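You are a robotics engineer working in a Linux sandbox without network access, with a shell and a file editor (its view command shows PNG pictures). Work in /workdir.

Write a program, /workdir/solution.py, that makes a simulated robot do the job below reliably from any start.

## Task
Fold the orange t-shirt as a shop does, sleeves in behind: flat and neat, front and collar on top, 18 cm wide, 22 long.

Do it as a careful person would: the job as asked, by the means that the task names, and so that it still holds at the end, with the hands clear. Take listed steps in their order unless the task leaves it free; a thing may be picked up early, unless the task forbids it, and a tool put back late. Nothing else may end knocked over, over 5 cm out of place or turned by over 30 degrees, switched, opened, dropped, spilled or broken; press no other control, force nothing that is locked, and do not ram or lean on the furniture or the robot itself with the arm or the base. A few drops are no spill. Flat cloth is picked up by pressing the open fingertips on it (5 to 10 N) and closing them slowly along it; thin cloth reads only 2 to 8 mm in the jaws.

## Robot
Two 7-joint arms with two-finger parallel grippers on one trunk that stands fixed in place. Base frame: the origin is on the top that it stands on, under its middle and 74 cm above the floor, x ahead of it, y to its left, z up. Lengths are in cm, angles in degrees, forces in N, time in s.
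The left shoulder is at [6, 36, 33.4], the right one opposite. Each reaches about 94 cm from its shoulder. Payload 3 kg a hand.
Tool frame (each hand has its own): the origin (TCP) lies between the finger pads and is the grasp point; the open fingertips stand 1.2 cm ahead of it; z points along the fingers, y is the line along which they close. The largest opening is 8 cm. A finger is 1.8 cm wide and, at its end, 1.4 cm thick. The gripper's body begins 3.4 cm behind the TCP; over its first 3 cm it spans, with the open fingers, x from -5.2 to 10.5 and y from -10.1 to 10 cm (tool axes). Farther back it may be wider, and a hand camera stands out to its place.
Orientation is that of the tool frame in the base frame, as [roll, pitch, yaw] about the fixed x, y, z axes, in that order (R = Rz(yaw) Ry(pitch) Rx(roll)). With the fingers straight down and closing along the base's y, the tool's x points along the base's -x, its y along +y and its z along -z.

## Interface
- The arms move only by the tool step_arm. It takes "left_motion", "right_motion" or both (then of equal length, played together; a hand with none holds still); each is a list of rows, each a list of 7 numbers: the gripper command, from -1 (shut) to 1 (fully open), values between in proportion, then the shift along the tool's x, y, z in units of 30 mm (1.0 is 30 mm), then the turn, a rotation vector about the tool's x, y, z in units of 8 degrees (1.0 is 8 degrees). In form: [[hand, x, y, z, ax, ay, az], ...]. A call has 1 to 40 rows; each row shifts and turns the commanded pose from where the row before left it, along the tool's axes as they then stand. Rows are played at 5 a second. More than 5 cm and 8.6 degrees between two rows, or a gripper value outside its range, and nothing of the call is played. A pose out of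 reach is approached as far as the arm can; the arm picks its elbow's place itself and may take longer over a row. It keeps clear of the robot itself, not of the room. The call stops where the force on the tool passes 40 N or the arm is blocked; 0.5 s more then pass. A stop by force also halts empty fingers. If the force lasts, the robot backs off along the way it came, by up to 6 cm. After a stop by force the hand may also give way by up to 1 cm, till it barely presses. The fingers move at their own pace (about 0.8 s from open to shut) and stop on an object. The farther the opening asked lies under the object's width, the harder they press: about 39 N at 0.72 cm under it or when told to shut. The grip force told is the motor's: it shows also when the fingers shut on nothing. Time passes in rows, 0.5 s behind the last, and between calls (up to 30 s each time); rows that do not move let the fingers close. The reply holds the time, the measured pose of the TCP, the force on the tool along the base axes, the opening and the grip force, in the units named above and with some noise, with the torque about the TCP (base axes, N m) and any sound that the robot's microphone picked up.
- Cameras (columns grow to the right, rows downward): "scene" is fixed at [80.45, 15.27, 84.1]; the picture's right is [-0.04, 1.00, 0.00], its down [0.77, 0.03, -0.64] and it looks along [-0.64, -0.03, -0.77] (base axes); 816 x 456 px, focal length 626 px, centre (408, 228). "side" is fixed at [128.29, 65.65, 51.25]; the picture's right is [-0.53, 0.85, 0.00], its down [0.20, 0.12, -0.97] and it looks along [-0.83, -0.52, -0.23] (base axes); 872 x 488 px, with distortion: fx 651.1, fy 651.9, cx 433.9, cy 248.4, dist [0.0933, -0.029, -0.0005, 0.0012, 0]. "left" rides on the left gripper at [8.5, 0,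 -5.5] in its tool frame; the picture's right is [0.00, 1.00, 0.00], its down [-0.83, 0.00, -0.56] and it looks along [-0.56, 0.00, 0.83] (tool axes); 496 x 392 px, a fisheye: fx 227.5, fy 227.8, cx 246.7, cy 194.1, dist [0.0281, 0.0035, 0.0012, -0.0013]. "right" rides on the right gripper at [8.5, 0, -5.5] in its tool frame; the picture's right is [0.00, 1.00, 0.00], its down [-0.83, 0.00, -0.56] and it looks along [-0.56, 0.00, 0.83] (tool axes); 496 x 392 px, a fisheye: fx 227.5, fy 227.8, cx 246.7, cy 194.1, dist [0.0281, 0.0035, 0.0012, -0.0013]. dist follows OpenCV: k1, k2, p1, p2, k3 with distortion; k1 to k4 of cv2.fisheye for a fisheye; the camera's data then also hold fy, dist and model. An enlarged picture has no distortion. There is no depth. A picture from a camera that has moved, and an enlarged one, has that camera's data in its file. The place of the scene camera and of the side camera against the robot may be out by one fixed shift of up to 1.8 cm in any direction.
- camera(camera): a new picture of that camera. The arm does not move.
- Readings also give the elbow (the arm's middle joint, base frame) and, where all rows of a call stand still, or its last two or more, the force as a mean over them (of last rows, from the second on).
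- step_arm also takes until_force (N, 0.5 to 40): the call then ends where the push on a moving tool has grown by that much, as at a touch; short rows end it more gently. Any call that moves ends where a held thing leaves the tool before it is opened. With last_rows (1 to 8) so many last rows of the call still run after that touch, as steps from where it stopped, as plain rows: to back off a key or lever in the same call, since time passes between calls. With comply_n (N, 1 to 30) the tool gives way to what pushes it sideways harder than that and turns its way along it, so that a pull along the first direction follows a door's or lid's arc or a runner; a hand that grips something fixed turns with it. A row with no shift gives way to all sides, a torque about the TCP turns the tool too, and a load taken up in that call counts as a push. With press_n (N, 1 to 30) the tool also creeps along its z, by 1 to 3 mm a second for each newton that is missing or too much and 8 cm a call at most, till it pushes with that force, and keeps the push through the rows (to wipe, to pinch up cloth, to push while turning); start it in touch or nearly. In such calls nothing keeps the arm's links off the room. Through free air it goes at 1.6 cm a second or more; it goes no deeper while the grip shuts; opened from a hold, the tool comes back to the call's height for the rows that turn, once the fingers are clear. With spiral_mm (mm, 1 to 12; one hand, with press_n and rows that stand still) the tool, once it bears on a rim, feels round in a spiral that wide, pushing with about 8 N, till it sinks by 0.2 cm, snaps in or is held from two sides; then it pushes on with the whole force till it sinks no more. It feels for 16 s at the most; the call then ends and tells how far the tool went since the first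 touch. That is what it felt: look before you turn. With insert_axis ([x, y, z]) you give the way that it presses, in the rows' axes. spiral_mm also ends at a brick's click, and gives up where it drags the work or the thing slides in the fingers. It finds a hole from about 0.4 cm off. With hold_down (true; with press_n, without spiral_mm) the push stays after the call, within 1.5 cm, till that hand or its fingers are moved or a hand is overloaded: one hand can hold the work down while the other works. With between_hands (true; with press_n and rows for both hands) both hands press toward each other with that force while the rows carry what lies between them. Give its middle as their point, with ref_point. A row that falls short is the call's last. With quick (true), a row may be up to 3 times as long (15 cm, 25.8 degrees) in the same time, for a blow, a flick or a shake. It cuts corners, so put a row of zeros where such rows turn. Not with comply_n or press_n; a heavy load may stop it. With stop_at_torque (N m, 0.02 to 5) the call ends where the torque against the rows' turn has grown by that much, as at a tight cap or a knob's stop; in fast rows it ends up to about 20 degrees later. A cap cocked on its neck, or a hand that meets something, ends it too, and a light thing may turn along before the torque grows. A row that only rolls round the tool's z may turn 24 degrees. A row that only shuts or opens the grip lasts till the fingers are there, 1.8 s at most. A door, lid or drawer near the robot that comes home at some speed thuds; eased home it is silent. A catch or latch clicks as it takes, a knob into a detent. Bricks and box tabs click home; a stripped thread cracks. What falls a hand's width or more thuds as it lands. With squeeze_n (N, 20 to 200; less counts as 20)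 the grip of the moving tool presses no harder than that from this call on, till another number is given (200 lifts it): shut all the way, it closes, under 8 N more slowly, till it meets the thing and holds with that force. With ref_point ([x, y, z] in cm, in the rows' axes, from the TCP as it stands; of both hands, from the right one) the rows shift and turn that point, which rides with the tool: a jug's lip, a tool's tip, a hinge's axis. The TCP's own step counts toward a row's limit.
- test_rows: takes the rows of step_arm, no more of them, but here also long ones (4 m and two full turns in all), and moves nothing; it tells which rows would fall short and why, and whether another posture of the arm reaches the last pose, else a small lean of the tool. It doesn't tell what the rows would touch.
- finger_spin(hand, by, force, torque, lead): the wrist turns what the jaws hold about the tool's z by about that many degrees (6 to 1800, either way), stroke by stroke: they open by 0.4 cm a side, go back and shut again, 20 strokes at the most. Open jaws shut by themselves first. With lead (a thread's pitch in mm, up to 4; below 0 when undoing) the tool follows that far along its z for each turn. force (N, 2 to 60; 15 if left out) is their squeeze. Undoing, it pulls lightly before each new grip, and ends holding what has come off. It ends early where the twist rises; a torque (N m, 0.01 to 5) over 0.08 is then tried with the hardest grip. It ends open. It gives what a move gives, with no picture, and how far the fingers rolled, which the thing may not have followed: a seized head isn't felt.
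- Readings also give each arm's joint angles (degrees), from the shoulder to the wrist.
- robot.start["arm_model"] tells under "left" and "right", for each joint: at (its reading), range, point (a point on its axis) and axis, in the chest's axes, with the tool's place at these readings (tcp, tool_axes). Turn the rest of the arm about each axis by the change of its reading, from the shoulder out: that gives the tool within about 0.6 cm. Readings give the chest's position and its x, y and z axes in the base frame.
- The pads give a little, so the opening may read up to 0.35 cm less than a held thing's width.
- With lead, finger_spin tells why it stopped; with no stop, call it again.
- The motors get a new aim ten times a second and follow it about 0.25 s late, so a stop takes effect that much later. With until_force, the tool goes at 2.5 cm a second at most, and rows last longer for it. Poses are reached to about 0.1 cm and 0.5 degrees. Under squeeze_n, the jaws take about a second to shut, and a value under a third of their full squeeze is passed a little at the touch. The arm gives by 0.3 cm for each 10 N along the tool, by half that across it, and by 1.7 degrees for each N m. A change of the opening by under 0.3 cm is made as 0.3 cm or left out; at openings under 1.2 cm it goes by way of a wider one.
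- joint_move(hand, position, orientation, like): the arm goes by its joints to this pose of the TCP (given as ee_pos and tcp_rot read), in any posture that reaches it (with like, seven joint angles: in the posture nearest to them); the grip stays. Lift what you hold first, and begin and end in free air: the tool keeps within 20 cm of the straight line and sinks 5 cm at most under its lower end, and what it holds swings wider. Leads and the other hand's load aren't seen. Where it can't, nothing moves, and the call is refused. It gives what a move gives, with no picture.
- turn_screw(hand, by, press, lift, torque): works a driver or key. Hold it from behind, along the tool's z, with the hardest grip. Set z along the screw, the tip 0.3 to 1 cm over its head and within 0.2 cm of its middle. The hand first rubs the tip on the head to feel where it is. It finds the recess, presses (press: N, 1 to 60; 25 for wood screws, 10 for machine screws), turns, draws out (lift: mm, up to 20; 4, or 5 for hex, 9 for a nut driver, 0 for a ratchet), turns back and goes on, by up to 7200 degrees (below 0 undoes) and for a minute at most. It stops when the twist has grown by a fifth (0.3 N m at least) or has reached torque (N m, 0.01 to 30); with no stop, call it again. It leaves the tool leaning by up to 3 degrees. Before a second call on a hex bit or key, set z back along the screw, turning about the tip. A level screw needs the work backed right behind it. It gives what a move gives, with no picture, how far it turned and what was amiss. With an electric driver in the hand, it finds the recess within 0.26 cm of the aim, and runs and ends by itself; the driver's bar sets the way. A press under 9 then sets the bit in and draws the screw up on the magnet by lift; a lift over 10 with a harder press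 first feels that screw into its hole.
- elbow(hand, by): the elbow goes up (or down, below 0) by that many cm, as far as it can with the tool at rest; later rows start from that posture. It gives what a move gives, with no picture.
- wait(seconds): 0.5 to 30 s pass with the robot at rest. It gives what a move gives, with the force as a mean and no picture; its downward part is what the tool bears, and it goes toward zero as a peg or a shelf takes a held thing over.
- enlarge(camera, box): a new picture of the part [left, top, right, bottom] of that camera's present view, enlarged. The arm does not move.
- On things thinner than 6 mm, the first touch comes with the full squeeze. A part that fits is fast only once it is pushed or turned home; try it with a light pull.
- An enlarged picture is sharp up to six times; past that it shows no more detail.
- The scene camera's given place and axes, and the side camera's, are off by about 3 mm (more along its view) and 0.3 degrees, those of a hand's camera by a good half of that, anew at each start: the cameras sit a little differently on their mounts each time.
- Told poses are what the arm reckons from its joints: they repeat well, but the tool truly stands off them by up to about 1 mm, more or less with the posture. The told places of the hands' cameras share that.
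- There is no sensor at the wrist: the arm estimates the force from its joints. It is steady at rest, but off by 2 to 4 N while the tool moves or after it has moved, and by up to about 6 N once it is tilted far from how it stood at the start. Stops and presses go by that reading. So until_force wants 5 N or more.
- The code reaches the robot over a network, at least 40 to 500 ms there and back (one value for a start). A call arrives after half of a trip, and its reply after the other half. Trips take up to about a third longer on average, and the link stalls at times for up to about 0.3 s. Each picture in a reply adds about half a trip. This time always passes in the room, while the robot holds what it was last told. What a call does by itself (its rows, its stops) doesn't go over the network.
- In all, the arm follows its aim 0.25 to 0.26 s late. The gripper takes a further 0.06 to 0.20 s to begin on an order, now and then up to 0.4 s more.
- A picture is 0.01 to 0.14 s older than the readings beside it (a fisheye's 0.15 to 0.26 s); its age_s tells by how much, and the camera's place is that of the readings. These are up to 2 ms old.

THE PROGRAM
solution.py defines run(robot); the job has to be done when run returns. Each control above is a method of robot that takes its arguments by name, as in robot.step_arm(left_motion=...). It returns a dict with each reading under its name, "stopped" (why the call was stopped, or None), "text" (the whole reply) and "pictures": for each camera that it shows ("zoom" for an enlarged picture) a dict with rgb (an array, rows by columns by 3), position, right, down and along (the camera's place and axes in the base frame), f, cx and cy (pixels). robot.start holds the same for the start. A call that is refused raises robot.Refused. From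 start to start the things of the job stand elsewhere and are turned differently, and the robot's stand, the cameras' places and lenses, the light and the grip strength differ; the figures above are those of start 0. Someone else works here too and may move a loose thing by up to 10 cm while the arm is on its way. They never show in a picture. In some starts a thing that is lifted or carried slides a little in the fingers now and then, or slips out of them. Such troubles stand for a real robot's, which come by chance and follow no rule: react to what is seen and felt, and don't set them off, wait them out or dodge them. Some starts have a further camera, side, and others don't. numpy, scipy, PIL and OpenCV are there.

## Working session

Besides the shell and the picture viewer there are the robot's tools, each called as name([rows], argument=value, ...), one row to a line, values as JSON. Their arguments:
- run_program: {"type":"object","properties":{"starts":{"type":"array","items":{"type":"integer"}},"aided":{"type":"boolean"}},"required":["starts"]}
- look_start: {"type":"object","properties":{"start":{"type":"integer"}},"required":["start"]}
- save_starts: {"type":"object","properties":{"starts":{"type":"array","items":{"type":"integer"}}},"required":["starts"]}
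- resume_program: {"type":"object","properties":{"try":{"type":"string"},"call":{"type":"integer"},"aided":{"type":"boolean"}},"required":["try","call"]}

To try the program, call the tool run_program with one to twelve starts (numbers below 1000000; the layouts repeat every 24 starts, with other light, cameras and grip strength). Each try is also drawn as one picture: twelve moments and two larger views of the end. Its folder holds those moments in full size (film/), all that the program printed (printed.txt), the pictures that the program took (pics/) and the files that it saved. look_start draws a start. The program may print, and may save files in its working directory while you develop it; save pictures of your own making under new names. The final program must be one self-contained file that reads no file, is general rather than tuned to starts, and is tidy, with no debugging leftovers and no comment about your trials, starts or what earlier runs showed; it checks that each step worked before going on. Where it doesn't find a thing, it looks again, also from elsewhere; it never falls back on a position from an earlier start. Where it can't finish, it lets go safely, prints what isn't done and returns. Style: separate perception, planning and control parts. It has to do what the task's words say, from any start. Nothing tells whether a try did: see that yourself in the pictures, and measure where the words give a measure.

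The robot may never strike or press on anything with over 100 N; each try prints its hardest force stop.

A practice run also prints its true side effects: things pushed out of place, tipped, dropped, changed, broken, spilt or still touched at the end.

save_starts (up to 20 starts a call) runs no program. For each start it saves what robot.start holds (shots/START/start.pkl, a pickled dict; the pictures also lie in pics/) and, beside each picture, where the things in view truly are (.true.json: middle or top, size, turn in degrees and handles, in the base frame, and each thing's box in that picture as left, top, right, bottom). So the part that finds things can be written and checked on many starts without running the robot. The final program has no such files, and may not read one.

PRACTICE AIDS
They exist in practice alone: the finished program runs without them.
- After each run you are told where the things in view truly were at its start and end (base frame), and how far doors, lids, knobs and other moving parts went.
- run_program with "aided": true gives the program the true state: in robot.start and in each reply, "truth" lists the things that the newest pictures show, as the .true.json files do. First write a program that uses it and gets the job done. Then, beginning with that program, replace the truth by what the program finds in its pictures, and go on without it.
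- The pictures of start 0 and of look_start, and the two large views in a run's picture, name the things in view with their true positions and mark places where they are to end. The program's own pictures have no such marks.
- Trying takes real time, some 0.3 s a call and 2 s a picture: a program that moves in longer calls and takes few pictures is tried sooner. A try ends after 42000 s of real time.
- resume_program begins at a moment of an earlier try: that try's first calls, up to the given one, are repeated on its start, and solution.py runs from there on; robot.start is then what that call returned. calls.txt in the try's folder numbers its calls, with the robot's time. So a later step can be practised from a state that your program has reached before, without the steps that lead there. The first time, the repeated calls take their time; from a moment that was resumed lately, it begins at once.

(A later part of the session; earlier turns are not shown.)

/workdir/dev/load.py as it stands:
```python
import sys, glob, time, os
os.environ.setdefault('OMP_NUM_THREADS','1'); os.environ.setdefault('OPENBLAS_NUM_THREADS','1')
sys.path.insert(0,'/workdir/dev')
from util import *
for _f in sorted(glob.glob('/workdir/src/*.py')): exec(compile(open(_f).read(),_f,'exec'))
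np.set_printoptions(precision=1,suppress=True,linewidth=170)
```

```bash
cd /workdir && cat src/h_steps.py src/j_job.py
```

```text
HANG = 43.0
WIDEST_ALONG_Y, WIDEST = 33.0, 42.5
HEAPED, BUNCHED, OPEN = 450, 650, 800
HEAP_BITE, HEM_BITE, RIDGE_BITE, MIDDLE_BITE = 2.8, 2.8, 3.6, 5.5
RIDGE, RIDGE_INSET, RIDGE_STRETCH = WIDTH / 2 - 0.7, 1.3, 1.0
PANEL = WIDTH - 0.7
COLLAR_HALF, MIDDLE_INSET, MIDDLE_STRETCH, HEM_CLEAR = LENGTH + 0.7, 2.8, -1.0, -1.5
SQUARELY = {0: 0, 20: 8, -20: 8, 40: 32, -40: 32}
ANY_WAY = dict.fromkeys((0, 45, 90, 135), 0)
ROUGHLY = {0: 0, 35: 6, -35: 6, 70: 20, -70: 20}


@dataclass
class LastLay:
    """What is known from laying the shirt down: the way the hands went, where they let go, and which face is up.

    `by_hem` counts how many times in a row it has hung by its hem.
    """
    way: tuple = (0.0, 0.0)
    held: tuple = ()
    by_hem: int = 0
    face_up: bool = None

    @property
    def up(self):
        return np.multiply(self.way, -1 if self.by_hem else 1)

    def hung_by(self, points):
        return len(self.held) > 0 and all(norm(points - place).min() < 8 for place in self.held)


@dataclass
class Corners:
    """Two places to hang the shirt by, the way from them into the cloth, and which face is thought to be up."""
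    points: np.ndarray
    spots: list
    inward: np.ndarray
    face_up: bool
    of_hem: bool

    def widest(self, pinches):
        """How far apart the hands may draw these pinches."""
        missing = max(HEM_WIDTH - norm(np.subtract(*self.points)), 0)
        return span(pinches) + missing + 0.5 if self.of_hem else WIDEST

    def faces_robot(self, pinches):
        """Whether the shirt's front faces the robot when it hangs from the left and the right pinch."""
        return (left_of(pinches[0].point - pinches[1].point) @ self.inward > 0) == self.face_up

    def twist(self, pinches, way):
        """The twist of the hands with which a lay along `way` leaves the shirt face up."""
        return 90 if self.faces_robot(pinches) == (way[1] > 0) else -90


def heap_spot(scene, tip, misses):
    like = Pinch(unit(scene.centre - tip), HEAP_BITE, 0.8 if scene.area < 400 else 0.3)
    return spot_at(scene, tip, like, ANY_WAY, misses)


def corners_at(scene, ends, last, misses, of_hem=False):
    points = scene.outline[ends]
    inward = inward_of(scene, points)
    spots = [spot_at(scene, point, Pinch(inward, HEM_BITE, 0.2), ROUGHLY, misses) if of_hem
             else heap_spot(scene, point, misses) for point in points]
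    face_up = scene.face_up or scene.area < HEAPED if last.face_up is None else last.face_up
    return Corners(points, spots, inward, face_up, of_hem)


def corner_choices(scene, last, misses):
    """Pairs of corners, best first.

    Hanging by the cuffs squares the shirt up, and hanging by the hem then lays it flat, so the two take turns.
    Of a bunched shirt, the tip that hung lowest is a true corner, and makes a new pair with another.
    """
    tips = scene.tips()
    pairs = [([a, b], pair_features(scene, [a, b], last.up)) for a, b in itertools.combinations(tips, 2)
             if norm(scene.outline[a] - scene.outline[b]) > 14]
    if scene.area > HEAPED and last.by_hem <= (0 if scene.face_up else 1):
        hems = [(odds(LIKE_HEM, features), ends) for ends, features in pairs if features["span"] > 16.5]
        for chance, ends in sorted(hems, reverse=True)[:2]:
            if chance > -1:
                yield corners_at(scene, ends, last, misses, of_hem=True)
    if last.by_hem:
        tops = [np.argmax(scene.outline @ (aside + 0.6 * last.up)) for aside in (left_of(last.up), -left_of(last.up))]
        yield corners_at(scene, tops, last, misses)

    def promise(ends, features):
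        chance = odds(LIKE_CUFFS, features)
        if len(last.held) and not last.by_hem and scene.area < BUNCHED and tips[np.argmin(scene.outline[tips] @ last.way)] in ends:
            chance = max(chance, odds(LIKE_HEM, features) + 2.5) + 3
        return chance - 5 * last.hung_by(scene.outline[ends])

    for ends, _ in sorted(pairs, key=lambda pair: -promise(*pair))[:5]:
        yield corners_at(scene, ends, last, misses)


def lane(edge):
    """How far ahead of the robot the shirt is laid."""
    return np.clip(edge - 19.5, 24.5, 29.0)


def lays_along_y(corners, pinches, width, edge):
    """Lays along the front of the robot, best first, each with its twist."""
    ways = []
    for out, before, beyond in ((0, 24.5, 22.0), (2.5, 23.0, 22.0)):
        for way in (1, -1):
            start, end = np.array([[lane(edge) + out, -way * before], [lane(edge + 2.5), way * beyond]])
            twist = corners.twist(pinches, end - start)
            ways.append((lay(start, end, twist, width, HANG, 30.0 if corners.of_hem else 10.0), twist))
    return ways


def lays_along_x(width, edge):
    """Lays away from the robot, for a hold that is too wide to be laid along its front."""
    return [lay(np.array([x, 0.0]), np.array([min(edge - 5.0, x + 33), 0.0]), 0, width, 36)
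            for x in (12.5, 14.5, 17.5, 20.5)]


def hangs(corners, pinches, edge):
    """Routes that hang the shirt from its pinched corners and lay it down, at about the width it is likely to have."""
    if span(pinches) > WIDEST_ALONG_Y and not corners.of_hem:
        return [hoist(pinches, HOLD, 0) + lays_along_x(span(pinches), edge)[2]]
    ways = lays_along_y(corners, pinches, max(span(pinches), 24), edge)
    if corners.of_hem:
        return [hoist(pinches, route[0].tips.mean(0), twist) + route[1:] for route, twist in ways]
    return [hoist(pinches, HOLD, 0) + route for route, _ in ways]


def lays(corners, pinches, tips, width, edge):
    """Routes, best first, that lay the shirt down from where it hangs, once its width is known."""
    routes = [route for route, _ in lays_along_y(corners, pinches, width, edge) if width < WIDEST_ALONG_Y]
    if corners.of_hem:
        routes = sorted(routes, key=lambda route: norm(route[0].tips - tips).sum())[:3]
    return routes + lays_along_x(width, edge)


def trails(pinches, edge):
    """Routes on which one hand draws a heap out along the front of the robot."""
    stages = (-18, 40), (0, 21), (18, 3)
    return [[Via(np.array([tip])) for tip in (at(pinches[0].point, 6), *([lane(edge), way * y, z] for y, z in stages))]
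            for way in (1, -1)]


def crease_spot(scene, start, way, like, inset):
    """Pinches across a crease that runs from `start` along `way`, where it first meets the cloth."""
    found = pinches_on(scene, start, like, SQUARELY, np.outer(np.arange(0, 16, CELL), way), inset)
    return [replace(pinch, cost=pinch.cost - norm(pinch.point - start) ** 2 / 2) for pinch in found]


def sides_under(scene, shirt, misses):
    """Spots and routes that hang the shirt by its outer crease and lay it down on its two sides."""
    like = Pinch(shirt.across, RIDGE_BITE + 0.5 * misses, 0.2)
    spots = [crease_spot(scene, shirt.place([RIDGE, v]), way, like, RIDGE_INSET)
             for v, way in ((-2, shirt.up), (FULL_LENGTH + 2, -shirt.up))]
    end = np.array([min(scene.edge - 4.5, 42), 0])
    stages = ((-3, 24, 0), (0, 36, 0), (-0.5, 31.5, 0), (-11, 23.5, 0), (-PANEL - 5.2, PANEL, 0),
              (-PANEL - 1, PANEL, 0), (-10, 7.3, 0), (-6, 3, 5), (0, 2.2, 15))
    return spots, lambda pinches: [sweep(pinches, end, toward(0), stages, RIDGE_STRETCH)]


def hem_under(scene, up, misses):
    """Spots and routes that hang the strip by its middle and lay its collar half down on its hem half."""
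    v = (scene.outline - scene.centre) @ up
    middle, hang = scene.centre + (v.max() - COLLAR_HALF) * up, np.ptp(v) - COLLAR_HALF + HEM_CLEAR
    likes = [(way, Pinch(up, MIDDLE_BITE + 0.5 * misses, 0.5, -25 * way)) for way in (left_of(up), -left_of(up))]
    spots = [[replace(pinch, cost=pinch.cost + 15 * less) for less in (0, 0.7, 1.4)
              for pinch in crease_spot(scene, middle - 15 * way, way, like, MIDDLE_INSET - less)] for way, like in likes]
    stages = (-hang / 2, hang / 2 + 2, 0), (1.5 - hang, hang, 0), (-hang / 2, hang / 2, 0), (-5, 5, 10), (-1, 3.2, 20)
    return spots, lambda pinches: [sweep(pinches, (pinches[0].point + pinches[1].point) / 2, -up, stages, MIDDLE_STRETCH)]


MOST_STEPS, STEPS_FOR_A_TRY = 30, 9
LAY_PACE, FOLD_PACE = 2.2, 2.4
FOLD_OPEN, FOLD_AWAY, FOLD_UP = 3.5, 2.0, 2.0
TRUE_STAR, FLAT_MISFIT, FLAT_GAPS, LEEWAY_A_STEP = 0.5, 1.25, np.array([5.2, 2.5, 2.1]), 0.03
STRIP_TOLERANCE, TOLERANCE, FILLED, OFF_CENTRE = 3.5, 2.2, 0.78, 2.5


class Job:
    """Spreads the shirt out face up, folds its sides and its hem half in behind, and looks after each step."""

    def __init__(self, robot):
        self.hands = Hands(robot)
        self.views, self.scene, self.edge = None, None, FARTHEST
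        self.last, self.doubted = LastLay(), np.zeros(2)
        self.steps = self.misses = 0

    def look(self, level=CLOTH_LEVEL):
        for shift in ((0, 0), (0, 0), (4, 14), (4, -14)):
            with contextlib.suppress(Trouble):
                self.views = self.hands.look(shift)
                self.scene = Scene(self.views, level, self.edge)
                self.edge = self.scene.edge
                return
        raise GiveUp("the shirt is not to be seen on the table")

    def step(self, spots, routes, carry):
        """Pinch the spots, carry them and let go. Returns whether that worked, or None if there is no safe way."""
        def onto_table(pinches):
            return [route for route in routes(pinches) if route[-1].tips[:, 0].max() < self.edge - 0.5]

        reach = self.hands.reach(spots, onto_table) if all(spots) else None
        if not reach:
            return None
        self.steps += 1
        if self.steps > MOST_STEPS:
            raise GiveUp("it took too many steps")
        try:
            self._check_unmoved(self.hands.hover(reach), reach.pinches)
            self.hands.press(reach)
            self.hands.close()
            carry(reach)
        except Trouble as trouble:
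            print(f"step {self.steps} failed: {trouble}")
            self.misses += isinstance(trouble, Lost)
            self.hands.put_down(self.edge)
            return False
        self.misses = 0
        return True

    def _check_unmoved(self, views, pinches):
        """Compare close views with the scene, unless a second look from above has already settled that doubt."""
        if norm(self.scene.centre - self.doubted) > 0.5 and not all(map(self.scene.agrees, views, (p.point for p in pinches))):
            self.doubted = self.scene.centre
            raise Trouble("the shirt seems to have been moved")

    def _sweep(self, reach):
        self.last = LastLay()
        self.hands.carry(reach.motion, slice(3, None), pace=FOLD_PACE)
        self.hands.release(FOLD_OPEN, FOLD_AWAY * last_way(reach.route), FOLD_UP)
        self.last = LastLay(last_way(reach.route), reach.route[-1].tips[:, :2])

    def _hang_and_lay(self, corners, reach):
        """Lift the shirt, draw it taut between the hands, and lay it down."""
        by_hem = self.last.by_hem + 1 if corners.of_hem else 0
        self.last = LastLay()
        self.hands.carry(reach.motion, slice(3, 6))
        width = self.hands.stretch(corners.widest(reach.pinches), 0.25 if by_hem else 0.4)
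        self.hands.raise_elbows()
        route, motion = self.hands.way(lays(corners, reach.pinches, self.hands.tips(), width, self.edge))
        self.hands.carry(motion, pace=LAY_PACE)
        way = last_way(route)
        self.hands.release(3.5, 2.5 * way)
        self.last = LastLay(way, route[-1].tips[:, :2], by_hem)
        if way[0] > 0.7 and self.scene.area > OPEN:
            # Laid away from the robot the shirt is pleated, so the star no longer tells which face is up.
            self.last.face_up = corners.faces_robot(reach.pinches)

    def hang_by(self, corners):
        return self.step(corners.spots, partial(hangs, corners, edge=self.edge), partial(self._hang_and_lay, corners))

    def draw_out(self, tip):
        return self.step([heap_spot(self.scene, tip, self.misses)], partial(trails, edge=self.edge), self._sweep)

    def hang_once(self):
        """Hang the shirt by two corners and lay it down again; with no two in reach, draw it out by one."""
        self.scene.read_stitches([self.hands.close_up(self.views, part) for part in self.scene.quarters()])
        tries = itertools.chain(map(self.hang_by, corner_choices(self.scene, self.last, self.misses)),
                                map(self.draw_out, self.scene.outline[self.scene.tips()]))
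        if all(worked is None for worked in tries):
            raise GiveUp("no corner of the shirt is within reach")
        self.look()

    def flat_shirt(self):
        """The shirt's pose, if it lies flat on its back. The more steps have been taken, the less flat will do."""
        if not self.scene.star or self.scene.star.trueness < TRUE_STAR:
            return None
        shirt, leeway = find_shirt(self.scene), 1 + LEEWAY_A_STEP * self.steps
        flat = shirt.misfit(self.scene) < leeway * FLAT_MISFIT and (shirt.gaps(self.scene) < leeway * FLAT_GAPS).all()
        return shirt if flat else None

    def spread_out(self):
        self.hang_once()
        while not self.flat_shirt():
            self.hang_once()

    def _fold(self, spots, routes, up, level):
        """Make one fold and look at it. Returns the shirt's new bounds, or None if the fold failed."""
        worked = self.step(spots, routes, self._sweep)
        if worked is None:
            raise Trouble("a crease of the shirt is out of reach")
        self.look(level if worked else CLOTH_LEVEL)
        if not worked:
            return None
        folded = find_bounds(self.scene, up)
        self.last = LastLay(-folded.up, by_hem=2)
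        return folded

    def fold_sides(self):
        """Fold both sides and their sleeves in behind. Returns the bounds of the strip."""
        for shirt in iter(self.flat_shirt, None):
            strip = self._fold(*sides_under(self.scene, shirt, self.misses), [0, shirt.up[1]], level=1.0)
            if strip:
                return strip
        raise Trouble("the shirt no longer lies flat")

    def fold_in_half(self, strip):
        """Fold the hem half in behind. Returns the bounds of the packet."""
        while strip.length > 35 and (self.is_tidy(strip, STRIP_TOLERANCE) or not self.may_start_over()):
            packet = self._fold(*hem_under(self.scene, strip.up, self.misses), strip.up, level=1.2)
            if packet:
                return packet
            strip = find_bounds(self.scene, strip.up)
        raise Trouble(f"with its sides folded the shirt is {strip}, and not tidy")

    @staticmethod
    def is_tidy(folded, tolerance):
        return abs(folded.width - WIDTH) < tolerance and folded.filled > FILLED and folded.off_centre < OFF_CENTRE

    def may_start_over(self):
        return self.steps <= MOST_STEPS - STEPS_FOR_A_TRY

    def finish(self):
        """Fold the shirt, and do it again while the result is not neat and there are steps to spare."""
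        self.look()
        while True:
            try:
                self.spread_out()
                packet = self.fold_in_half(self.fold_sides())
            except Trouble as trouble:
                print(f"Starting over: {trouble}.")
                continue
            if self.is_tidy(packet, TOLERANCE) and abs(packet.length - LENGTH) < TOLERANCE:
                return packet
            if not self.may_start_over():
                raise GiveUp(f"it is {packet}, and not neat")
            print(f"Starting over: the shirt is {packet}, and not neat.")


def run(robot):
    try:
        print(f"The shirt is folded, front on top, {Job(robot).finish()}.")
    except GiveUp as reason:
        print(f"The shirt is not folded as asked: {reason}.")
```

```bash
cd /workdir && cat src/i_control.py; cat dev/x8.py dev/logged.py dev/mkvar.py; cat dev/v24.py | cut -c1-300
```

```text
LOOK = {s: np.array([33.0, 15 * SIGN[s], 35.0, -90 * SIGN[s], 0.0, 0.0]) for s in SIDES}
RISE = np.r_[UP, 0, 0, 0]
SHUT, EMPTY = 0.0, 0.1
FINGER_WIDTH = 1.8
ARM_GIVE = 0.02
ON_TABLE = 0.08
RANK_COST = 25.0
MOST_CHOICES = 16
RELAXED = 0.97


@dataclass
class Reach:
    """Which hands take which pinches, and how they get there."""
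    sides: tuple
    pinches: list
    route: list
    motion: Motion


class Hands:
    """Moves both hands and checks from the readings that they did as told."""

    def __init__(self, robot):
        self.robot = robot
        chest = np.array(robot.start["chest position"])
        self.arms = {s: Arm(s, robot.start["arm_model"][s], chest) for s in SIDES}
        self.planner = MotionPlanner(self.arms)
        self.opening = {s: WIDE_OPEN for s in SIDES}
        self.states = {s: LOOK[s] / 2 for s in SIDES}
        self.holding = ()
        self._read(robot.start)

    def _read(self, reply):
        self.reply = reply
        self.joints = {s: np.radians(reply[s + "_joint angles"]) for s in SIDES}
        for s in SIDES:
            rot = Rot.from_euler("xyz", reply[s + "_tcp_rot"], degrees=True).as_matrix()
            self.states[s] = np.r_[reply[s + "_ee_pos"] + TIP_AHEAD * rot[:, 2], angles_of(rot, self.states[s][3])]

    def _step(self, paths, **options):
        """One call that takes the hands through the given states, a row for each."""
        motions = {}
        for s, path in paths.items():
            pos, rot = tool_pose(np.vstack([self.states[s], path]))
            moves = np.stack([np.diff(pos, axis=0) / 3, np.degrees(turn_between(rot[:-1], rot[1:])) / 8], 1)
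            grip = np.full(len(path), self.opening[s] / 4 - 1)
            motions[s + "_motion"] = np.column_stack([grip, (moves @ rot[:-1]).reshape(-1, 6)]).tolist()
        try:
            reply = self.robot.step_arm(**motions, **options)
        except self.robot.Refused as refusal:
            raise Trouble(f"a move was refused: {refusal}") from refusal
        aims = {**self.states, **{s: np.array(path[-1]) for s, path in paths.items()}}
        self.states = {s: (self.states[s] + aims[s]) / 2 for s in SIDES}
        self._read(reply)
        if reply["stopped"]:
            return reply["stopped"]
        if any(norm(self.states[s][:3] - aims[s][:3]) > 1.5 for s in SIDES):
            return "an arm fell short of its goal"
        self.states = aims
        return None

    def _play(self, states, pace=4.5):
        """Pass through the states at `pace` cm a row."""
        corners = np.array([np.vstack([self.states[s], states[s]]) for s in states])
        pos, _ = tool_pose(corners)
        turns = norm(np.diff(corners[..., 3:], axis=1))
        spans = np.maximum(norm(np.diff(pos, axis=1)) / pace, turns / 7.2).max(0)
        rows = np.concatenate([np.linspace(corners[:, i], corners[:, i + 1], int(np.ceil(n + 1e-6)) + 1)[1:]
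                               for i, n in enumerate(spans)])
        for part in np.array_split(rows, -(-len(rows) // 40)):
            stopped = self._step(dict(zip(states, np.swapaxes(part, 0, 1))))
            if stopped:
                raise Trouble(stopped)

    def _plan(self, keys, rounds=12):
        """Plan for the hands that have keys; a hand without any gets out of the way."""
        count = len(next(iter(keys.values())))
        aside = {s: [Key(np.array([40, 33 * SIGN[s], 40]), LOOK[s][3], slack=(10, 0, 0))] * count for s in SIDES}
        return self.planner.plan(self.joints, self.states, {**aside, **keys}, rounds)

    def tips(self):
        return np.array([self.states[s][:3] for s in self.holding])

    def _views(self, sides):
        return [View(self.robot.camera(camera=s)["pictures"][s]) for s in sides]

    def close_up(self, views, points):
        """An enlarged picture of these points of the table, by the hand whose view shows them better."""
        def worth(side):
            view, raised = views[SIDES.index(side)], np.column_stack([points, np.zeros(len(points))])
            return 40 * (view.project(raised)[1] & ~view.behind_gripper(raised)).mean() - norm(raised - view.pos).mean()

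        side = max(SIDES, key=worth)
        whole = views[SIDES.index(side)]
        try:
            return View(self.robot.enlarge(camera=side, box=whole.box(points, 5.0))["pictures"]["zoom"], whole)
        except self.robot.Refused:
            return whole

    def look(self, shift=(0, 0)):
        """Take the empty hands above the table and return what their cameras see."""
        if any(norm(self.states[s] - LOOK[s]) > 2 for s in SIDES):
            self.opening = {s: WIDE_OPEN for s in SIDES}
            halfway = {s: (self.states[s] + LOOK[s]) / 2 for s in SIDES}
            motion = self._plan({s: [Key(h[:3] + [3, 0, 3], h[3], h[4:], (8, 40, 25)),
                                     Key(LOOK[s][:3], LOOK[s][3], slack=(0, 0, 0))] for s, h in halfway.items()})
            raised = {s: [np.r_[at(state, max(state[2], 18)), state[3:]]] for s, state in self.states.items()}
            with contextlib.suppress(Trouble):
                self._play(motion.states if motion.breach < 1.5 else raised)
            self._settle_postures()
        if any(shift):
            self._play({s: [LOOK[s] + np.r_[shift, 0, 0, 0, 0]] for s in SIDES})
        return self._views(SIDES)

    def _settle_postures(self):
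        """Take an arm to its looking pose by its joints, if it is not there with its elbow on top."""
        for s in SIDES + SIDES[:1]:
            if abs(self.joints[s][2]) > np.radians(10) or norm(self.states[s][:3] - LOOK[s][:3]) > 2:
                pos, rot = tool_pose(LOOK[s])
                q = np.radians([[40, -25, 0, 135, 0, 65, -50]])
                for _ in range(30):
                    q = self.arms[s].follow(q * (np.arange(7) != 2), pos[None], rot[None])
                euler = Rot.from_matrix(rot).as_euler("xyz", degrees=True)
                with contextlib.suppress(self.robot.Refused):
                    self._read(self.robot.joint_move(hand=s, position=pos.tolist(), orientation=euler.tolist(),
                                                     like=np.degrees(q[0]).tolist()))
                    self.states[s][3] = LOOK[s][3] + wrap(self.states[s][3] - LOOK[s][3])

    @staticmethod
    def _carry_keys(headings, tips, vias):
        """Keys for hands that hold cloth at `tips`; two hands turn with the line between them."""
        lines = np.unwrap([bearing(t[0] - t[-1]) for t in [tips] + [v.tips for v in vias]], period=360)
        return {s: [Key(v.tips[i], headings[s] + line - lines[0], np.broadcast_to(v.lean, (2, 2))[i], (0, v.twist, 20))
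                    for v, line in zip(vias, lines[1:])] for i, s in enumerate(headings)}

    def _approach(self, side, pinch, state):
        tip, heading, now = state[:3], state[3], self.states[side]
        return [Key((tip + now[:3]) / 2 + 4 * UP, (heading + now[3]) / 2, slack=(8, 60, 30), guess=state[4:] / 2),
                Key(tip, heading, pinch.lean, (0, 5, 20), level=True, back=8, guess=state[4:]),
                Key(tip, tied=True, back=1.3)]

    def _stances(self, side, spot):
        """The pinches of a spot with the states in which one hand can take them, their costs and the arm's spheres."""
        pinches, states = [], []
        for pinch, flip, lean in itertools.product(spot, (0, 180), range(-52, 53, 13)):
            middle = bearing(pinch.point - self.arms[side].base) - 45 * SIGN[side]
            heading = middle + wrap(bearing(pinch.closing) + 90 + flip - middle)
            pinches.append(pinch)
            states.append(np.r_[pinch.point, CLOTH_LEVEL, heading, lean * toward(heading)])
        pinches, states = np.array(pinches), np.array(states)
        breaches, balls = self.planner.sweep(side, self.joints[side], np.linspace(self.states[side], states, 12)[1:])
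        costs = [p.cost + 4 * (norm(state[4:] - p.lean) / 20) ** 2 for p, state in zip(pinches, states)]
        free = breaches[-1].max(1) < 1
        return pinches[free], states[free], (costs + 25 * (breaches[-1] ** 2).sum(1))[free], balls[-1, free]

    def _choices(self, sides, spots):
        """The cheapest ways for these hands to stand on their spots together, no two of them with like headings."""
        pinches, states, costs, balls = zip(*map(self._stances, sides, spots))
        total = sum(np.ix_(*costs))
        if len(sides) == 2 and total.size:
            breaches = self.planner.mutual(balls[0][:, None], balls[1][None])
            total = np.where(breaches.max(-1) < 1.3, total + 25 * (breaches ** 2).sum(-1), np.inf)
        for _ in range(MOST_CHOICES):
            if not np.isfinite(total).any():
                return
            picks = np.unravel_index(np.argmin(total), total.shape)
            taken = [p[i] for p, i in zip(pinches, picks)]
            yield total[picks], sides, taken, [self._approach(s, p, st[i]) for s, p, st, i in zip(sides, taken, states, picks)]
            total[np.ix_(*(np.abs(st[:, 3] - st[i, 3]) < 12 for st, i in zip(states, picks)))] = np.inf

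    def reach(self, spots, routes):
        """The best safe way to pinch the spots, one hand for each, and carry them along a route; or None.

        `routes` gives the routes, best first, for the pinches in the order left hand, right hand.
        """
        if len(spots) == 1:
            shares = [((s,), spots) for s in SIDES]
        else:
            shares = [(SIDES, (a, b)) for a, b in (spots, spots[::-1])
                      if norm(a[0].point - b[0].point) > 7 and unit(a[0].point - b[0].point)[1] > -0.6]
        choices = sorted((choice for share in shares for choice in self._choices(*share)), key=lambda choice: choice[0])
        found = []
        for estimate, sides, pinches, keys in choices:
            for rank, route in enumerate(routes(pinches)):
                if len(found) > 3 or any(cost < estimate + RANK_COST * rank for cost, _ in found):
                    break
                onward = self._carry_keys({s: k[1].heading for s, k in zip(sides, keys)}, [p.point for p in pinches], route)
                for s, k in zip(sides, keys):
                    for key in onward[s][:3]:
                        if norm(key.tip - k[1].tip) < 9:
                            key.guess = k[1].guess
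                motion = self._plan({s: k + onward[s] for s, k in zip(sides, keys)})
                if motion.safe:
                    cost = motion.cost + RANK_COST * rank + sum(p.cost for p in pinches)
                    found.append((cost, Reach(sides, pinches, route, motion)))
        return min(found, key=lambda way: way[0])[1] if found else None

    def hover(self, reach):
        """Take the open fingers above their spots and return what their cameras see there."""
        self.opening.update({s: p.opening for s, p in zip(reach.sides, reach.pinches)})
        self._play({s: states[:2] for s, states in reach.motion.states.items()})
        return self._views(reach.sides)

    def press(self, reach):
        """Lower the fingertips step by step till they bear on the cloth or the table."""
        self.holding = reach.sides
        states = np.array([reach.motion.states[s][2] for s in self.holding])
        lean = np.radians(norm(states[:, 4:]))
        to_lowest_edge = unit(states[:, 4:]) * (FINGER_WIDTH / 2 * np.cos(lean) * np.minimum(lean / 0.2, 1))[:, None]
        states[:, :2] = [p.point for p in reach.pinches] - to_lowest_edge
        floor = FINGER_WIDTH / 2 * np.sin(lean) + ON_TABLE
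        states[:, 2] = floor + [p.thickness for p in reach.pinches]
        idle = self._pushes()
        self._touch({s: [reach.motion.states[s][2] + p.thickness * RISE, *(state + np.outer([0.45, 0.2, 0], RISE))]
                     for s, p, state in zip(self.holding, reach.pinches, states)})
        for _ in range(6):
            pushes = self._pushes() - idle
            change = np.select([pushes < 4.0, pushes < 6.5, pushes > 15], [-0.45, -0.12, (pushes - 10) * ARM_GIVE])
            heights = np.maximum(states[:, 2] + change, floor)
            if np.abs(heights - states[:, 2]).max() < 0.05:
                return
            states[:, 2] = heights
            self._touch({s: [state] for s, state in zip(self.holding, states)})

    def _touch(self, states):
        """Go down through the states; a stop by force just short of the last one is the touch that was sought."""
        try:
            self._play(states, pace=2.4)
        except Trouble:
            if any(norm(self.states[s][:3] - path[-1][:3]) > 0.8 for s, path in states.items()):
                raise

    def close(self):
        """Close the fingers along the cloth and lift it a little; close higher where it pushes back too hard."""
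        self.opening.update({s: SHUT for s in self.holding})
        for rise in (0.0, 0.25, 0.25):
            if not self._step({s: self.states[s] + np.outer([rise, rise, 0.9], RISE) for s in self.holding}):
                return self._check_hold()
        raise Trouble("the fingers do not close")

    def _pushes(self):
        return np.array([self.reply[s + "_wrist_force"][2] for s in self.holding])

    def _check_hold(self):
        if "left the tool" in str(self.reply["stopped"]) or any(self.reply[s + "_grip_width"] < EMPTY for s in self.holding):
            raise Lost("there is no cloth between the fingers")

    def way(self, routes):
        """The first route along which the hands can safely take what they hold, with its motion."""
        tried = []
        for route in routes:
            motion = self._plan(self._carry_keys({s: self.states[s][3] for s in self.holding}, self.tips(), route))
            tried.append((route, motion))
            if motion.safe:
                break
        route, motion = min(tried, key=lambda way: way[1].breach)
        if motion.breach > 1.4:
            raise Trouble("there is no safe way on")
        return route, motion

    def carry(self, motion, part=slice(None), pace=4.5):
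        self._play({s: states[part] for s, states in motion.states.items()}, pace)
        self._check_hold()

    def raise_elbows(self):
        for s in SIDES:
            if abs(np.sin(self.joints[s][1]) * np.sin(self.joints[s][2])) > 0.2:
                with contextlib.suppress(self.robot.Refused):
                    self._read(self.robot.elbow(hand=s, by=10))

    def stretch(self, limit, pace):
        """Draw the hands apart. Returns the width at which the cloth is just taut, or the limit if that comes first."""
        left, right = self.tips()
        room = max((limit - norm(left - right)) / 2, 0.1)
        steps = np.linspace(0, room, min(int(room / pace) + 2, 41))[1:, None]
        apart = steps * np.r_[unit(left - right), 0, 0, 0]
        taut = self._step({s: self.states[s] + SIGN[s] * apart for s in SIDES}, until_force=5)
        self._check_hold()
        return RELAXED * float(norm(np.subtract(*self.tips()))) if taut else limit

    def release(self, opening, away=(0.0, 0.0), rise=0.0):
        """Let go and draw the fingers out of the cloth."""
        sides, self.holding = self.holding, ()
        self.opening.update({s: opening for s in sides})
        self._step({s: [self.states[s]] for s in sides})
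        keys = {s: [Key(self.states[s][:3] + at(away, rise), tied=True),
                    Key(self.states[s][:3] + at(away, rise + 3), self.states[s][3], self.states[s][4:], (1.5, 10, 15), back=4)]
                for s in sides}
        motion = self._plan(keys, rounds=5)
        if motion.breach > 1.4:
            motion = self._plan({s: [Key(self.states[s][:3], tied=True, back=6)] for s in sides}, rounds=3)
        with contextlib.suppress(Trouble):
            self._play(motion.states, pace=3.5)

    def put_down(self, edge):
        """After a failed step: lower whatever is held onto the middle of the table, and let go."""
        if self.holding and self.tips()[:, 2].max() > 20:
            self.holding = tuple(s for s in self.holding if self.reply[s + "_grip_width"] >= EMPTY)
            if self.holding:
                tips, middle = self.tips(), np.array([min(edge - 17, 30), 0, 6])
                lowered = [tips - tips.mean(0) + middle]
                lowered += [pair(middle, twist, min(norm(tips[0] - tips[-1]), 25))[:len(tips)] for twist in (0, 45, -45)]
                lowered.sort(key=lambda low: low[:, 0].max() > edge - 9)
                with contextlib.suppress(Trouble):
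                    self.carry(self.way([[Via(low + 25 * UP), Via(low)] for low in lowered])[1])
        if self.holding:
            self.release(4.0)

class DevHands(Hands):
    def reach(self, spots, routes):
        t = time.time(); r = Hands.reach(self, spots, routes)
        log('reach', [s[0].point for s in spots], f'{time.time()-t:.0f}s', r and (r.sides, round(r.motion.cost), round(float(r.motion.breach), 2), [(p.point, round(bearing(p.closing)), round(p.cost), round(float(p.opening), 1)) for p in r.pinches], [r.motion.states[s][[1, -1]].ravel() for s in r.sides]))
        return r
    def stretch(self, limit, pace):
        w = Hands.stretch(self, limit, pace); log('NOTE width', None if w == limit else w, 'limit', limit)
        return w
class DevJob(Job):
    def look(self, level=CLOTH_LEVEL):
        Job.look(self, level); sc = self.scene
        self.hands.robot.enlarge(camera='left', box=[106, 0, 386, 280]); log('LOOK', self.hands.robot.n, 'area', sc.area, 'edge', sc.edge, 'star', sc.print.sum() / 16)
    def step(self, spots, routes, carry):
        log('STEP', 'fold' if carry == self._sweep else 'hang', self.steps + 1)
        return Job.step(self, spots, routes, carry)
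    def hang_by(self, corners):
        log('NOTE corners', corners.points.ravel(), corners.inward if corners.of_hem else None, not corners.face_up); return Job.hang_by(self, corners)
    def hang_once(self):
        if time.time() - T0 > LAST_HANG: raise Guard()
        Job.hang_once(self); sh = self.scene.star and find_shirt(self.scene)
        log('NOTE laid', sh and (round(float(self.scene.star.trueness), 2), round(float(sh.misfit(self.scene)), 2), sh.gaps(self.scene)), self.last.face_up)
    def report(self, name, b):
        log('NOTE final', name, np.array([b.width, b.length]), round(100 * b.filled), 'off', round(float(b.off_centre), 1), (self.hands.robot.truth or {}).get('top_z'))
        self.hands.close_up(self.views, self.scene.outline); return b
    def fold_sides(self): return self.report('strip', Job.fold_sides(self))
    def fold_in_half(self, strip): return self.report('packet', Job.fold_in_half(self, strip))
def run(robot):
    global JOB, print
    k = min(VAR, key=lambda k: norm(np.subtract(k, robot.start['left_ee_pos'][:2]))); globals().update(BASE); globals().update(VAR[k]); log('VARIANT', VAR[k])
    print = lambda *a: log('TROUBLE', *a)
    try:
        JOB = job = DevJob(Logged(robot, LIMIT)); job.hands.__class__ = DevHands
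        log('NOTE done', job.finish())
    except Guard: log('GUARD')
    except Exception: log(traceback.format_exc())


import time, json, traceback
T0 = time.time()
np.set_printoptions(precision=1, suppress=True, linewidth=200)
def log(*a):
    with open('log.txt', 'a') as f: f.write(' '.join(map(str, a)) + '\n')
class Guard(BaseException): pass
class Logged:
    def __init__(self, robot, limit):
        self.r, self.start, self.Refused, self.limit, self.n = robot, robot.start, robot.Refused, limit, 0
        self.truth = None
    def __getattr__(self, name):
        def call(**kw):
            t = time.time()
            if t - T0 > self.limit: raise Guard()
            out = getattr(self.r, name)(**kw); self.n += 1
            self.truth = ([x for x in out.get('truth', []) if 'shirt' in x['name']] + [self.truth])[0]
            opts = {k: (len(v) if k.endswith('motion') else v) for k, v in kw.items() if k not in ('like', 'position', 'orientation')}
            log(f"  #{self.n} {name} {opts} t={out.get('clock')} real={time.time()-t:.0f} T={time.time()-T0:.0f} stop={out.get('stopped')}")
            for s in ('left', 'right'):
                if s + '_motion' in kw or kw.get('hand') == s:
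                    log(f"      {s[0]} p={out[s+'_ee_pos']} F={out[s+'_wrist_force']} w={out[s+'_grip_width']} q={np.round(out[s+'_joint angles']).astype(int).tolist()}")
            if 'press_n' in kw and self.n < 25: log('      text', out['text'][:400].replace('\n', ' | '))
            if name == 'camera' and kw['camera'] == 'right': log('TRUTH', self.n, json.dumps(self.truth))
            return out
        return call
LAYOUT_X = [52.58,52.87,54.61,50.75,49.51,59.2,53.34,55.14,50.96,55.7,58.53,43.11,53.6,56.77,48.34,46.42,47.0,54.75,47.51,53.88,47.93,51.52,36.03,48.7]
LAYOUT_R = [53.56,43.28,49.44,68.23,66.09,68.26,48.2,44.55,55.2,56.25,48.04,48.31,52.6,55.38,59.44,54.04,51.48,58.08,61.04,56.4,57.45,64.87,48.0,50.73]
def layout(robot):
    return int(np.argmin(np.abs(np.array(LAYOUT_X) - robot.start['left_ee_pos'][0]) + np.abs(np.array(LAYOUT_R) - robot.start['right_ee_pos'][0])))
import pickle
def mkvar(path,variants,base,limit,last):
    V={tuple(pickle.load(open(f'/workdir/shots/{s}/start.pkl','rb'))['left_ee_pos'][:2]):v for s,v in variants.items()}
    open(path,'w').write(f'\nVAR = {V!r}\nBASE = {base!r}\nLIMIT, LAST_HANG = {limit}, {last}\n'); assert len(V)==len(variants)

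VAR = {(48.61, 40.17): {'HEM_CLEAR': -1.5}, (57.76, 12.06): {'HEM_CLEAR': 0.0}, (52.34, 42.09): {'HEM_CLEAR': 1.5}, (45.43, 35.85): {'HEM_CLEAR': -1.5}, (51.51, 28.76): {'HEM_CLEAR': 0.0}, (54.4, 13.16): {'HEM_CLEAR': 1.5}, (46.33, 31.45): {'HEM_CLEAR': -1.5}, (53.8, 28.87): {'HEM_CLEAR': 0.0}, (56.
BASE = {}
LIMIT, LAST_HANG = 7800, 6600
```

View /workdir/tmp/packets025.jpg

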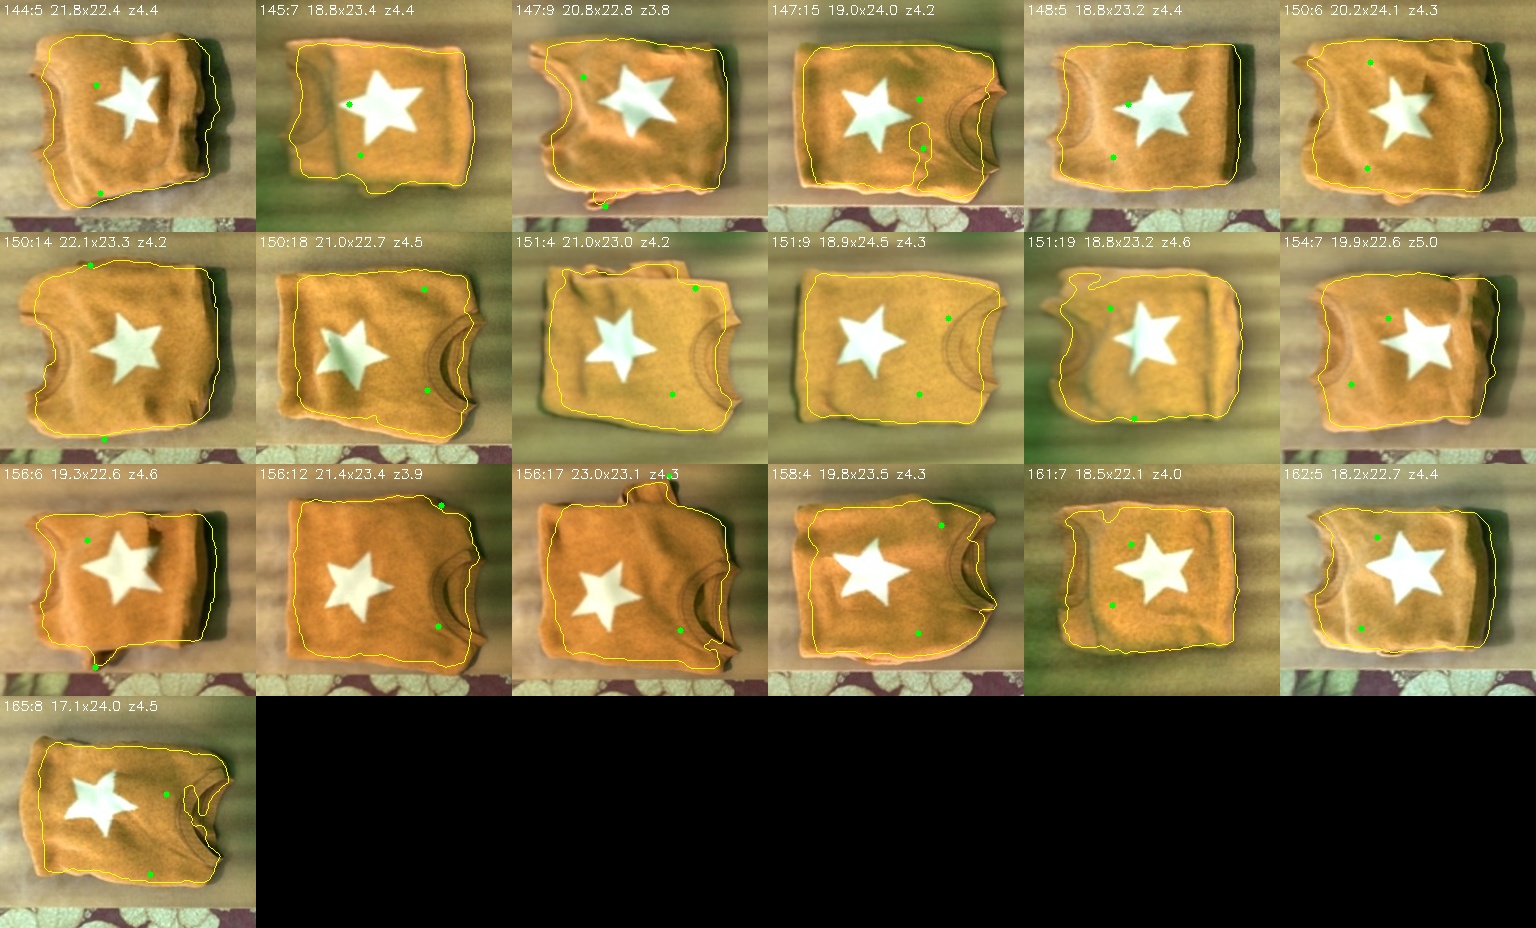

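```bash
cd /workdir && cat tmp/z3.py tmp/z4.py; cat dev/data.py dev/mkdata.py; cat tmp/z2.py; ls runs | grep 025; ls runs/025_start145 runs/025_start145/pics | head -30
```

```text
exec(open('/workdir/dev/data.py').read())
rows=[]; n=0
for d in D:
    if d['j']==0: n=0
    if not d['failed']: n=n+1 if d['kind']=='hem' else 0
    if not d['zoomed'] or d['C'] is None or d['j']==0 or d['kind'] in('sides','halve'): continue
    l=d['last']; last=LastLay(l['way'],l['held'],n) if l else LastLay(); sc=d['scene']; C=d['C']
    for a,b in itertools.combinations(sc.tips(),2):
        P=sc.outline[[a,b]]
        if norm(P[0]-P[1])<=14: continue
        f=pair_features(sc,[a,b],last.up); line=unit(P[0]-P[1])
        f['askew']=abs(line@last.way) if l else .5
        f['lag']=min((P@last.way).max()-(sc.outline@last.way).min(),20) if l else 12
        f['lag1']=min((P@last.way).min()-(sc.outline@last.way).min(),10) if l else 5
        f['again']=float(last.hung_by(P))
        f['nheld']=sum(norm(P-h).min()<8 for h in last.held)
        f['off31']=abs(f['span']-28); f['short']=max(26-f['span'],0); f['long']=max(f['span']-32,0)
        f['beyond']=min(((P[0]-sc.outline)@inward_of(sc,P)).max(),12)
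        f['centre']=abs((sc.centre-P[0])@left_of(line)); f['even']=abs((sc.centre-P.mean(0))@line)
        f['staraxis']=abs((sc.star.middle-P.mean(0))@line) if sc.star else 4
        dist=lambda k:min(max(norm(P-C[k])),max(norm(P[::-1]-C[k])))
        rows.append(dict(name=d['name'],run=d['run'],f=f,hem=dist([0,1]),cuff=dist([2,3]),area=sc.area,by_hem=n,up=sc.face_up,lab=''.join('12ABN'[np.argmin(norm(C-p))] if norm(C-p).min()<8 else '.' for p in P)))
pickle.dump(rows,open('/workdir/tmp/z3.pkl','wb')); print(len(rows),len({r['name'] for r in rows}))
exec(open('/workdir/dev/load.py').read())
R=pickle.load(open('/workdir/tmp/z3.pkl','rb'))
def fit(X,y,w,lam=1.):
    m,s=X.mean(0),X.std(0)+1e-9; Z=np.c_[(X-m)/s,np.ones(len(X))]; b=np.zeros(Z.shape[1]); L=lam*np.diag([1]*X.shape[1]+[0.])
    for _ in range(30):
        p=1/(1+np.exp(-Z@b)); b-=np.linalg.solve((Z.T*w*p*(1-p))@Z+L,Z.T@(w*(p-y))+L@b)
    return np.r_[b[:-1]/s,b[-1]-(b[:-1]*m/s).sum()]
def cv(rows,names,y,w):
    X=np.array([[r['f'][n] for n in names] for r in rows]); runs=np.array([r['run'] for r in rows]); z=np.zeros(len(y))
    for k in set(runs):
        t=runs==k; b=fit(X[~t],y[~t],w[~t]); z[t]=X[t]@b[:-1]+b[-1]
    return (w*np.log1p(np.exp(-(2*y-1)*z))).sum(),z,fit(X,y,w)
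def top(rows,z,key,lim):
    ok=n=0
    for nm in {r['name'] for r in rows}:
        I=[i for i,r in enumerate(rows) if r['name']==nm]
        if min(rows[i][key] for i in I)<lim: n+=1; ok+=rows[max(I,key=lambda i:z[i])][key]<lim+2
    return f'{ok}/{n}'
if __name__=='__main__':
  for key,lim,old,sel in (('hem',6,LIKE_HEM,lambda r:r['f']['span']>16.5),('cuff',8,LIKE_CUFFS,lambda r:not r['by_hem'])):
    rows=[r for r in R if sel(r)]; y=np.array([r[key]<lim for r in rows],float); w=np.array([not lim<=r[key]<lim+2.5 for r in rows],float)
    z=np.array([odds(old,r['f']) for r in rows]); print(key,len(rows),y.sum(),'old',round((w*np.log1p(np.exp(-(2*y-1)*z))).sum()),top(rows,z,key,lim))
    names=[]; allf=[k for k in rows[0]['f'] if k!='any']
    for _ in range(10):
        best=min((cv(rows,names+[k],y,w)[0],k) for k in allf if k not in names); names.append(best[1]); l,z,b=cv(rows,names,y,w); print('  +',best[1],round(l),top(rows,z,key,lim))
    print(dict(zip(names+['any'],b.round(2).tolist())))
exec(open('/workdir/dev/load.py').read())
D=[pickle.load(open(f,'rb')) for f in sorted(glob.glob('/workdir/tmp/looks/*.pkl'))]
for d in D:
    s=d['scene']=Scene.__new__(Scene); s.__dict__.update(d['sc']); s.depth=depth_map(s.mask); s.star=s.star and Star(**s.star)
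    d['C']=d['truth'] and np.vstack([np.array(d['truth']['own_corners'])[:,:2],d['truth']['neck'][:2]])
BY={d['name']:d for d in D}
class Pic:
    def __init__(s,d,n=260):
        s.n=n; s.im=cv2.resize(cv2.imdecode(d['jpg'],1),(n,n),interpolation=cv2.INTER_AREA); s.text((1,-28.5),d['name'])
    def px(s,p): return (int((p[1]+29)/58*s.n),int(p[0]/58*s.n))
    def text(s,p,t,c=(255,255,255),size=.45): x,y=s.px(p); cv2.putText(s.im,t,(x,y+10),0,size,c,1,cv2.LINE_AA)
    def dot(s,p,c=(0,255,255),r=3,w=-1): cv2.circle(s.im,s.px(p),r,c,w)
    def line(s,P,c=(0,0,255),w=1): cv2.polylines(s.im,[np.array([s.px(p) for p in P])],False,c,w,cv2.LINE_AA)
# mkdata.py RUN : one pickle per look in tmp/looks
exec(open('/workdir/dev/load.py').read()); os.makedirs('/workdir/tmp/looks',exist_ok=True)
for run in sorted(os.path.basename(r) for r in glob.glob(f'/workdir/runs/{sys.argv[1]}_*')):
    P,N,L=shots_of(run); T={int(a):json.loads(b) for a,b in re.findall(r'^TRUTH (\d+) (.*)',L,re.M)}
    parts=re.split(r'^LOOK',L,flags=re.M)[1:]; last=None; folds=0
    for j,n in enumerate(N):
        E=re.findall(r"^  #(\d+) enlarge \{'camera': '(\w+)'",parts[j],re.M)[:4]
        if len(E)<4 or 'NOTE corners' not in parts[j]: E=[]
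        prev=parts[j-1] if j else ''; failed='failed:' in prev
        R=[l for l in prev.split('\n') if l.startswith('reach') and not l.endswith('None')]
        kind=None
        if R:
            step=re.findall(r'^STEP (\w+)',prev,re.M)[-1]; C=re.findall(r'NOTE corners .*',prev)
            Q=re.findall(r'^      ([lr]) p=(\[.*?\]) F=.* w=(\S+)',prev,re.M); held=[[eval(p) for s,p,w in Q if s==k and float(w)<1.5] for k in 'lr']
            H=np.array([h[-1][:2] for h in held if h]); one=len(re.findall('array',R[-1].split('] ')[0]))==1 and len(H)==1
            kind='trail' if one else ('halve' if ('final strip' in prev and step=='fold') or (folds and step=='fold') else 'sides') if step=='fold' else 'tips' if 'None' in C[-1] else 'hem'
            folds=kind=='sides' and not failed or kind=='halve' and failed
            if not failed and len(H):
                way=np.array([1.,0]) if abs(H[:,1].mean())<10 else np.array([0,np.sign(H[:,1].mean())])
                last=dict(kind=kind,held=H,way=way,width=(re.findall(r'NOTE width (\S+)',prev)+['0'])[0])
        edge=float(re.findall(r'edge (\S+) star',parts[j])[0]); pics=[pic(P[n-2+k]) for k in (0,1)]; V=[View(p) for p in pics]
        sc=Scene(V,{'sides':1.0,'halve':1.2}.get(kind,0.5),edge)
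        Z=[View(pic(P[int(k)]),V[SIDES.index(s)]) for k,s in E] or [View(pic(P[n]),V[0])]; sc.read_stitches(Z)
        d={k:getattr(sc,k) for k in 'edge mask print face_up area centre outline normals stitched'.split()}
        d['star']=sc.star and vars(sc.star)
        g=np.dstack([*np.meshgrid(np.linspace(0,58,464),np.linspace(-29,29,464),indexing='ij')]); im=View(pic(P[n])).sample(np.dstack([g,0*g[...,0]+.5]))[0].astype(float)
        im=np.clip(im*225/np.percentile(im[...,0],97),0,255).astype(np.uint8)
        pickle.dump(dict(name=f'{run[9:]}:{j}',run=run,j=j,sc=d,truth=T.get(n-1),last=last,kind=kind,failed=failed,zoomed=bool(E),jpg=cv2.imencode('.jpg',im,[1,92])[1]),open(f'/workdir/tmp/looks/{run[9:]}_{j:02d}.pkl','wb'))
exec(open('/workdir/dev/data.py').read())
for i,e in enumerate(D):
    if e['kind']!='sides' or e['failed']: continue
    d=D[i-1]; sc=d['scene']; sh=find_shirt(sc)
    if sh.misfit(sc)>1.8: continue
    L=open(f"/workdir/runs/{d['run']}/log.txt").read(); part=re.split(r'^LOOK',L,flags=re.M)[1:][d['j']]
    reach=[l for l in part.split('\n') if l.startswith('reach') and not l.endswith('None')][-1]
    pts=np.array([eval(m) for m in re.findall(r'\(array\((\[.*?\])\)',reach)]); P=sh.local(pts); k=np.argmin(P[:,1])
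    W=re.findall(r'^      ([lr]) p=.* w=(\S+)',part,re.M); w=[[float(x) for s,x in W if s==h and float(x)<1.5][-1] for h in 'lr']
    C=sh.local(d['C'][:2]); o=np.argsort(C[:,0]); G=sh.local(GRID[sc.mask]); side=lambda v:(G[abs(G[:,1]-v)<.5,0].min(),G[abs(G[:,1]-v)<.5,0].max())
    s=e['scene']; X=GRID[s.mask]; y=X[:,1]*np.sign(sh.up[1]); y=y-y.min(); end=min(s.edge-4.5,42)
    ed=lambda v:X[abs(y-v)<.5,0]-end
    print(f"{e['name']:7}b{bearing(sh.up):4.0f} pin",P[k],f"w{w[k]:.2f} c",C[o].ravel(),'s9',np.array(side(9)),'| in',np.array([ed(v).min() for v in (3,12,22,34)]),'out',np.array([ed(v).max() for v in (3,22,34)]),'c',e['C'][o,0]-end)
025_start144
025_start145
025_start147
025_start148
025_start150
025_start151
025_start154
025_start156
025_start158
025_start161
025_start162
025_start165
runs/025_start145:
calls.txt
film
film.png
log.txt
pics
printed.txt
solution.py

runs/025_start145/pics:
000_left.json
000_left.png
000_right.json
000_right.png
000_scene.json
000_scene.png
000_side.json
000_side.png
002_left.json
002_left.png
003_right.json
003_right.png
004_zoom.json
004_zoom.png
005_zoom.json
005_zoom.png
006_zoom.json
006_zoom.png
008_zoom.json
008_zoom.png
```

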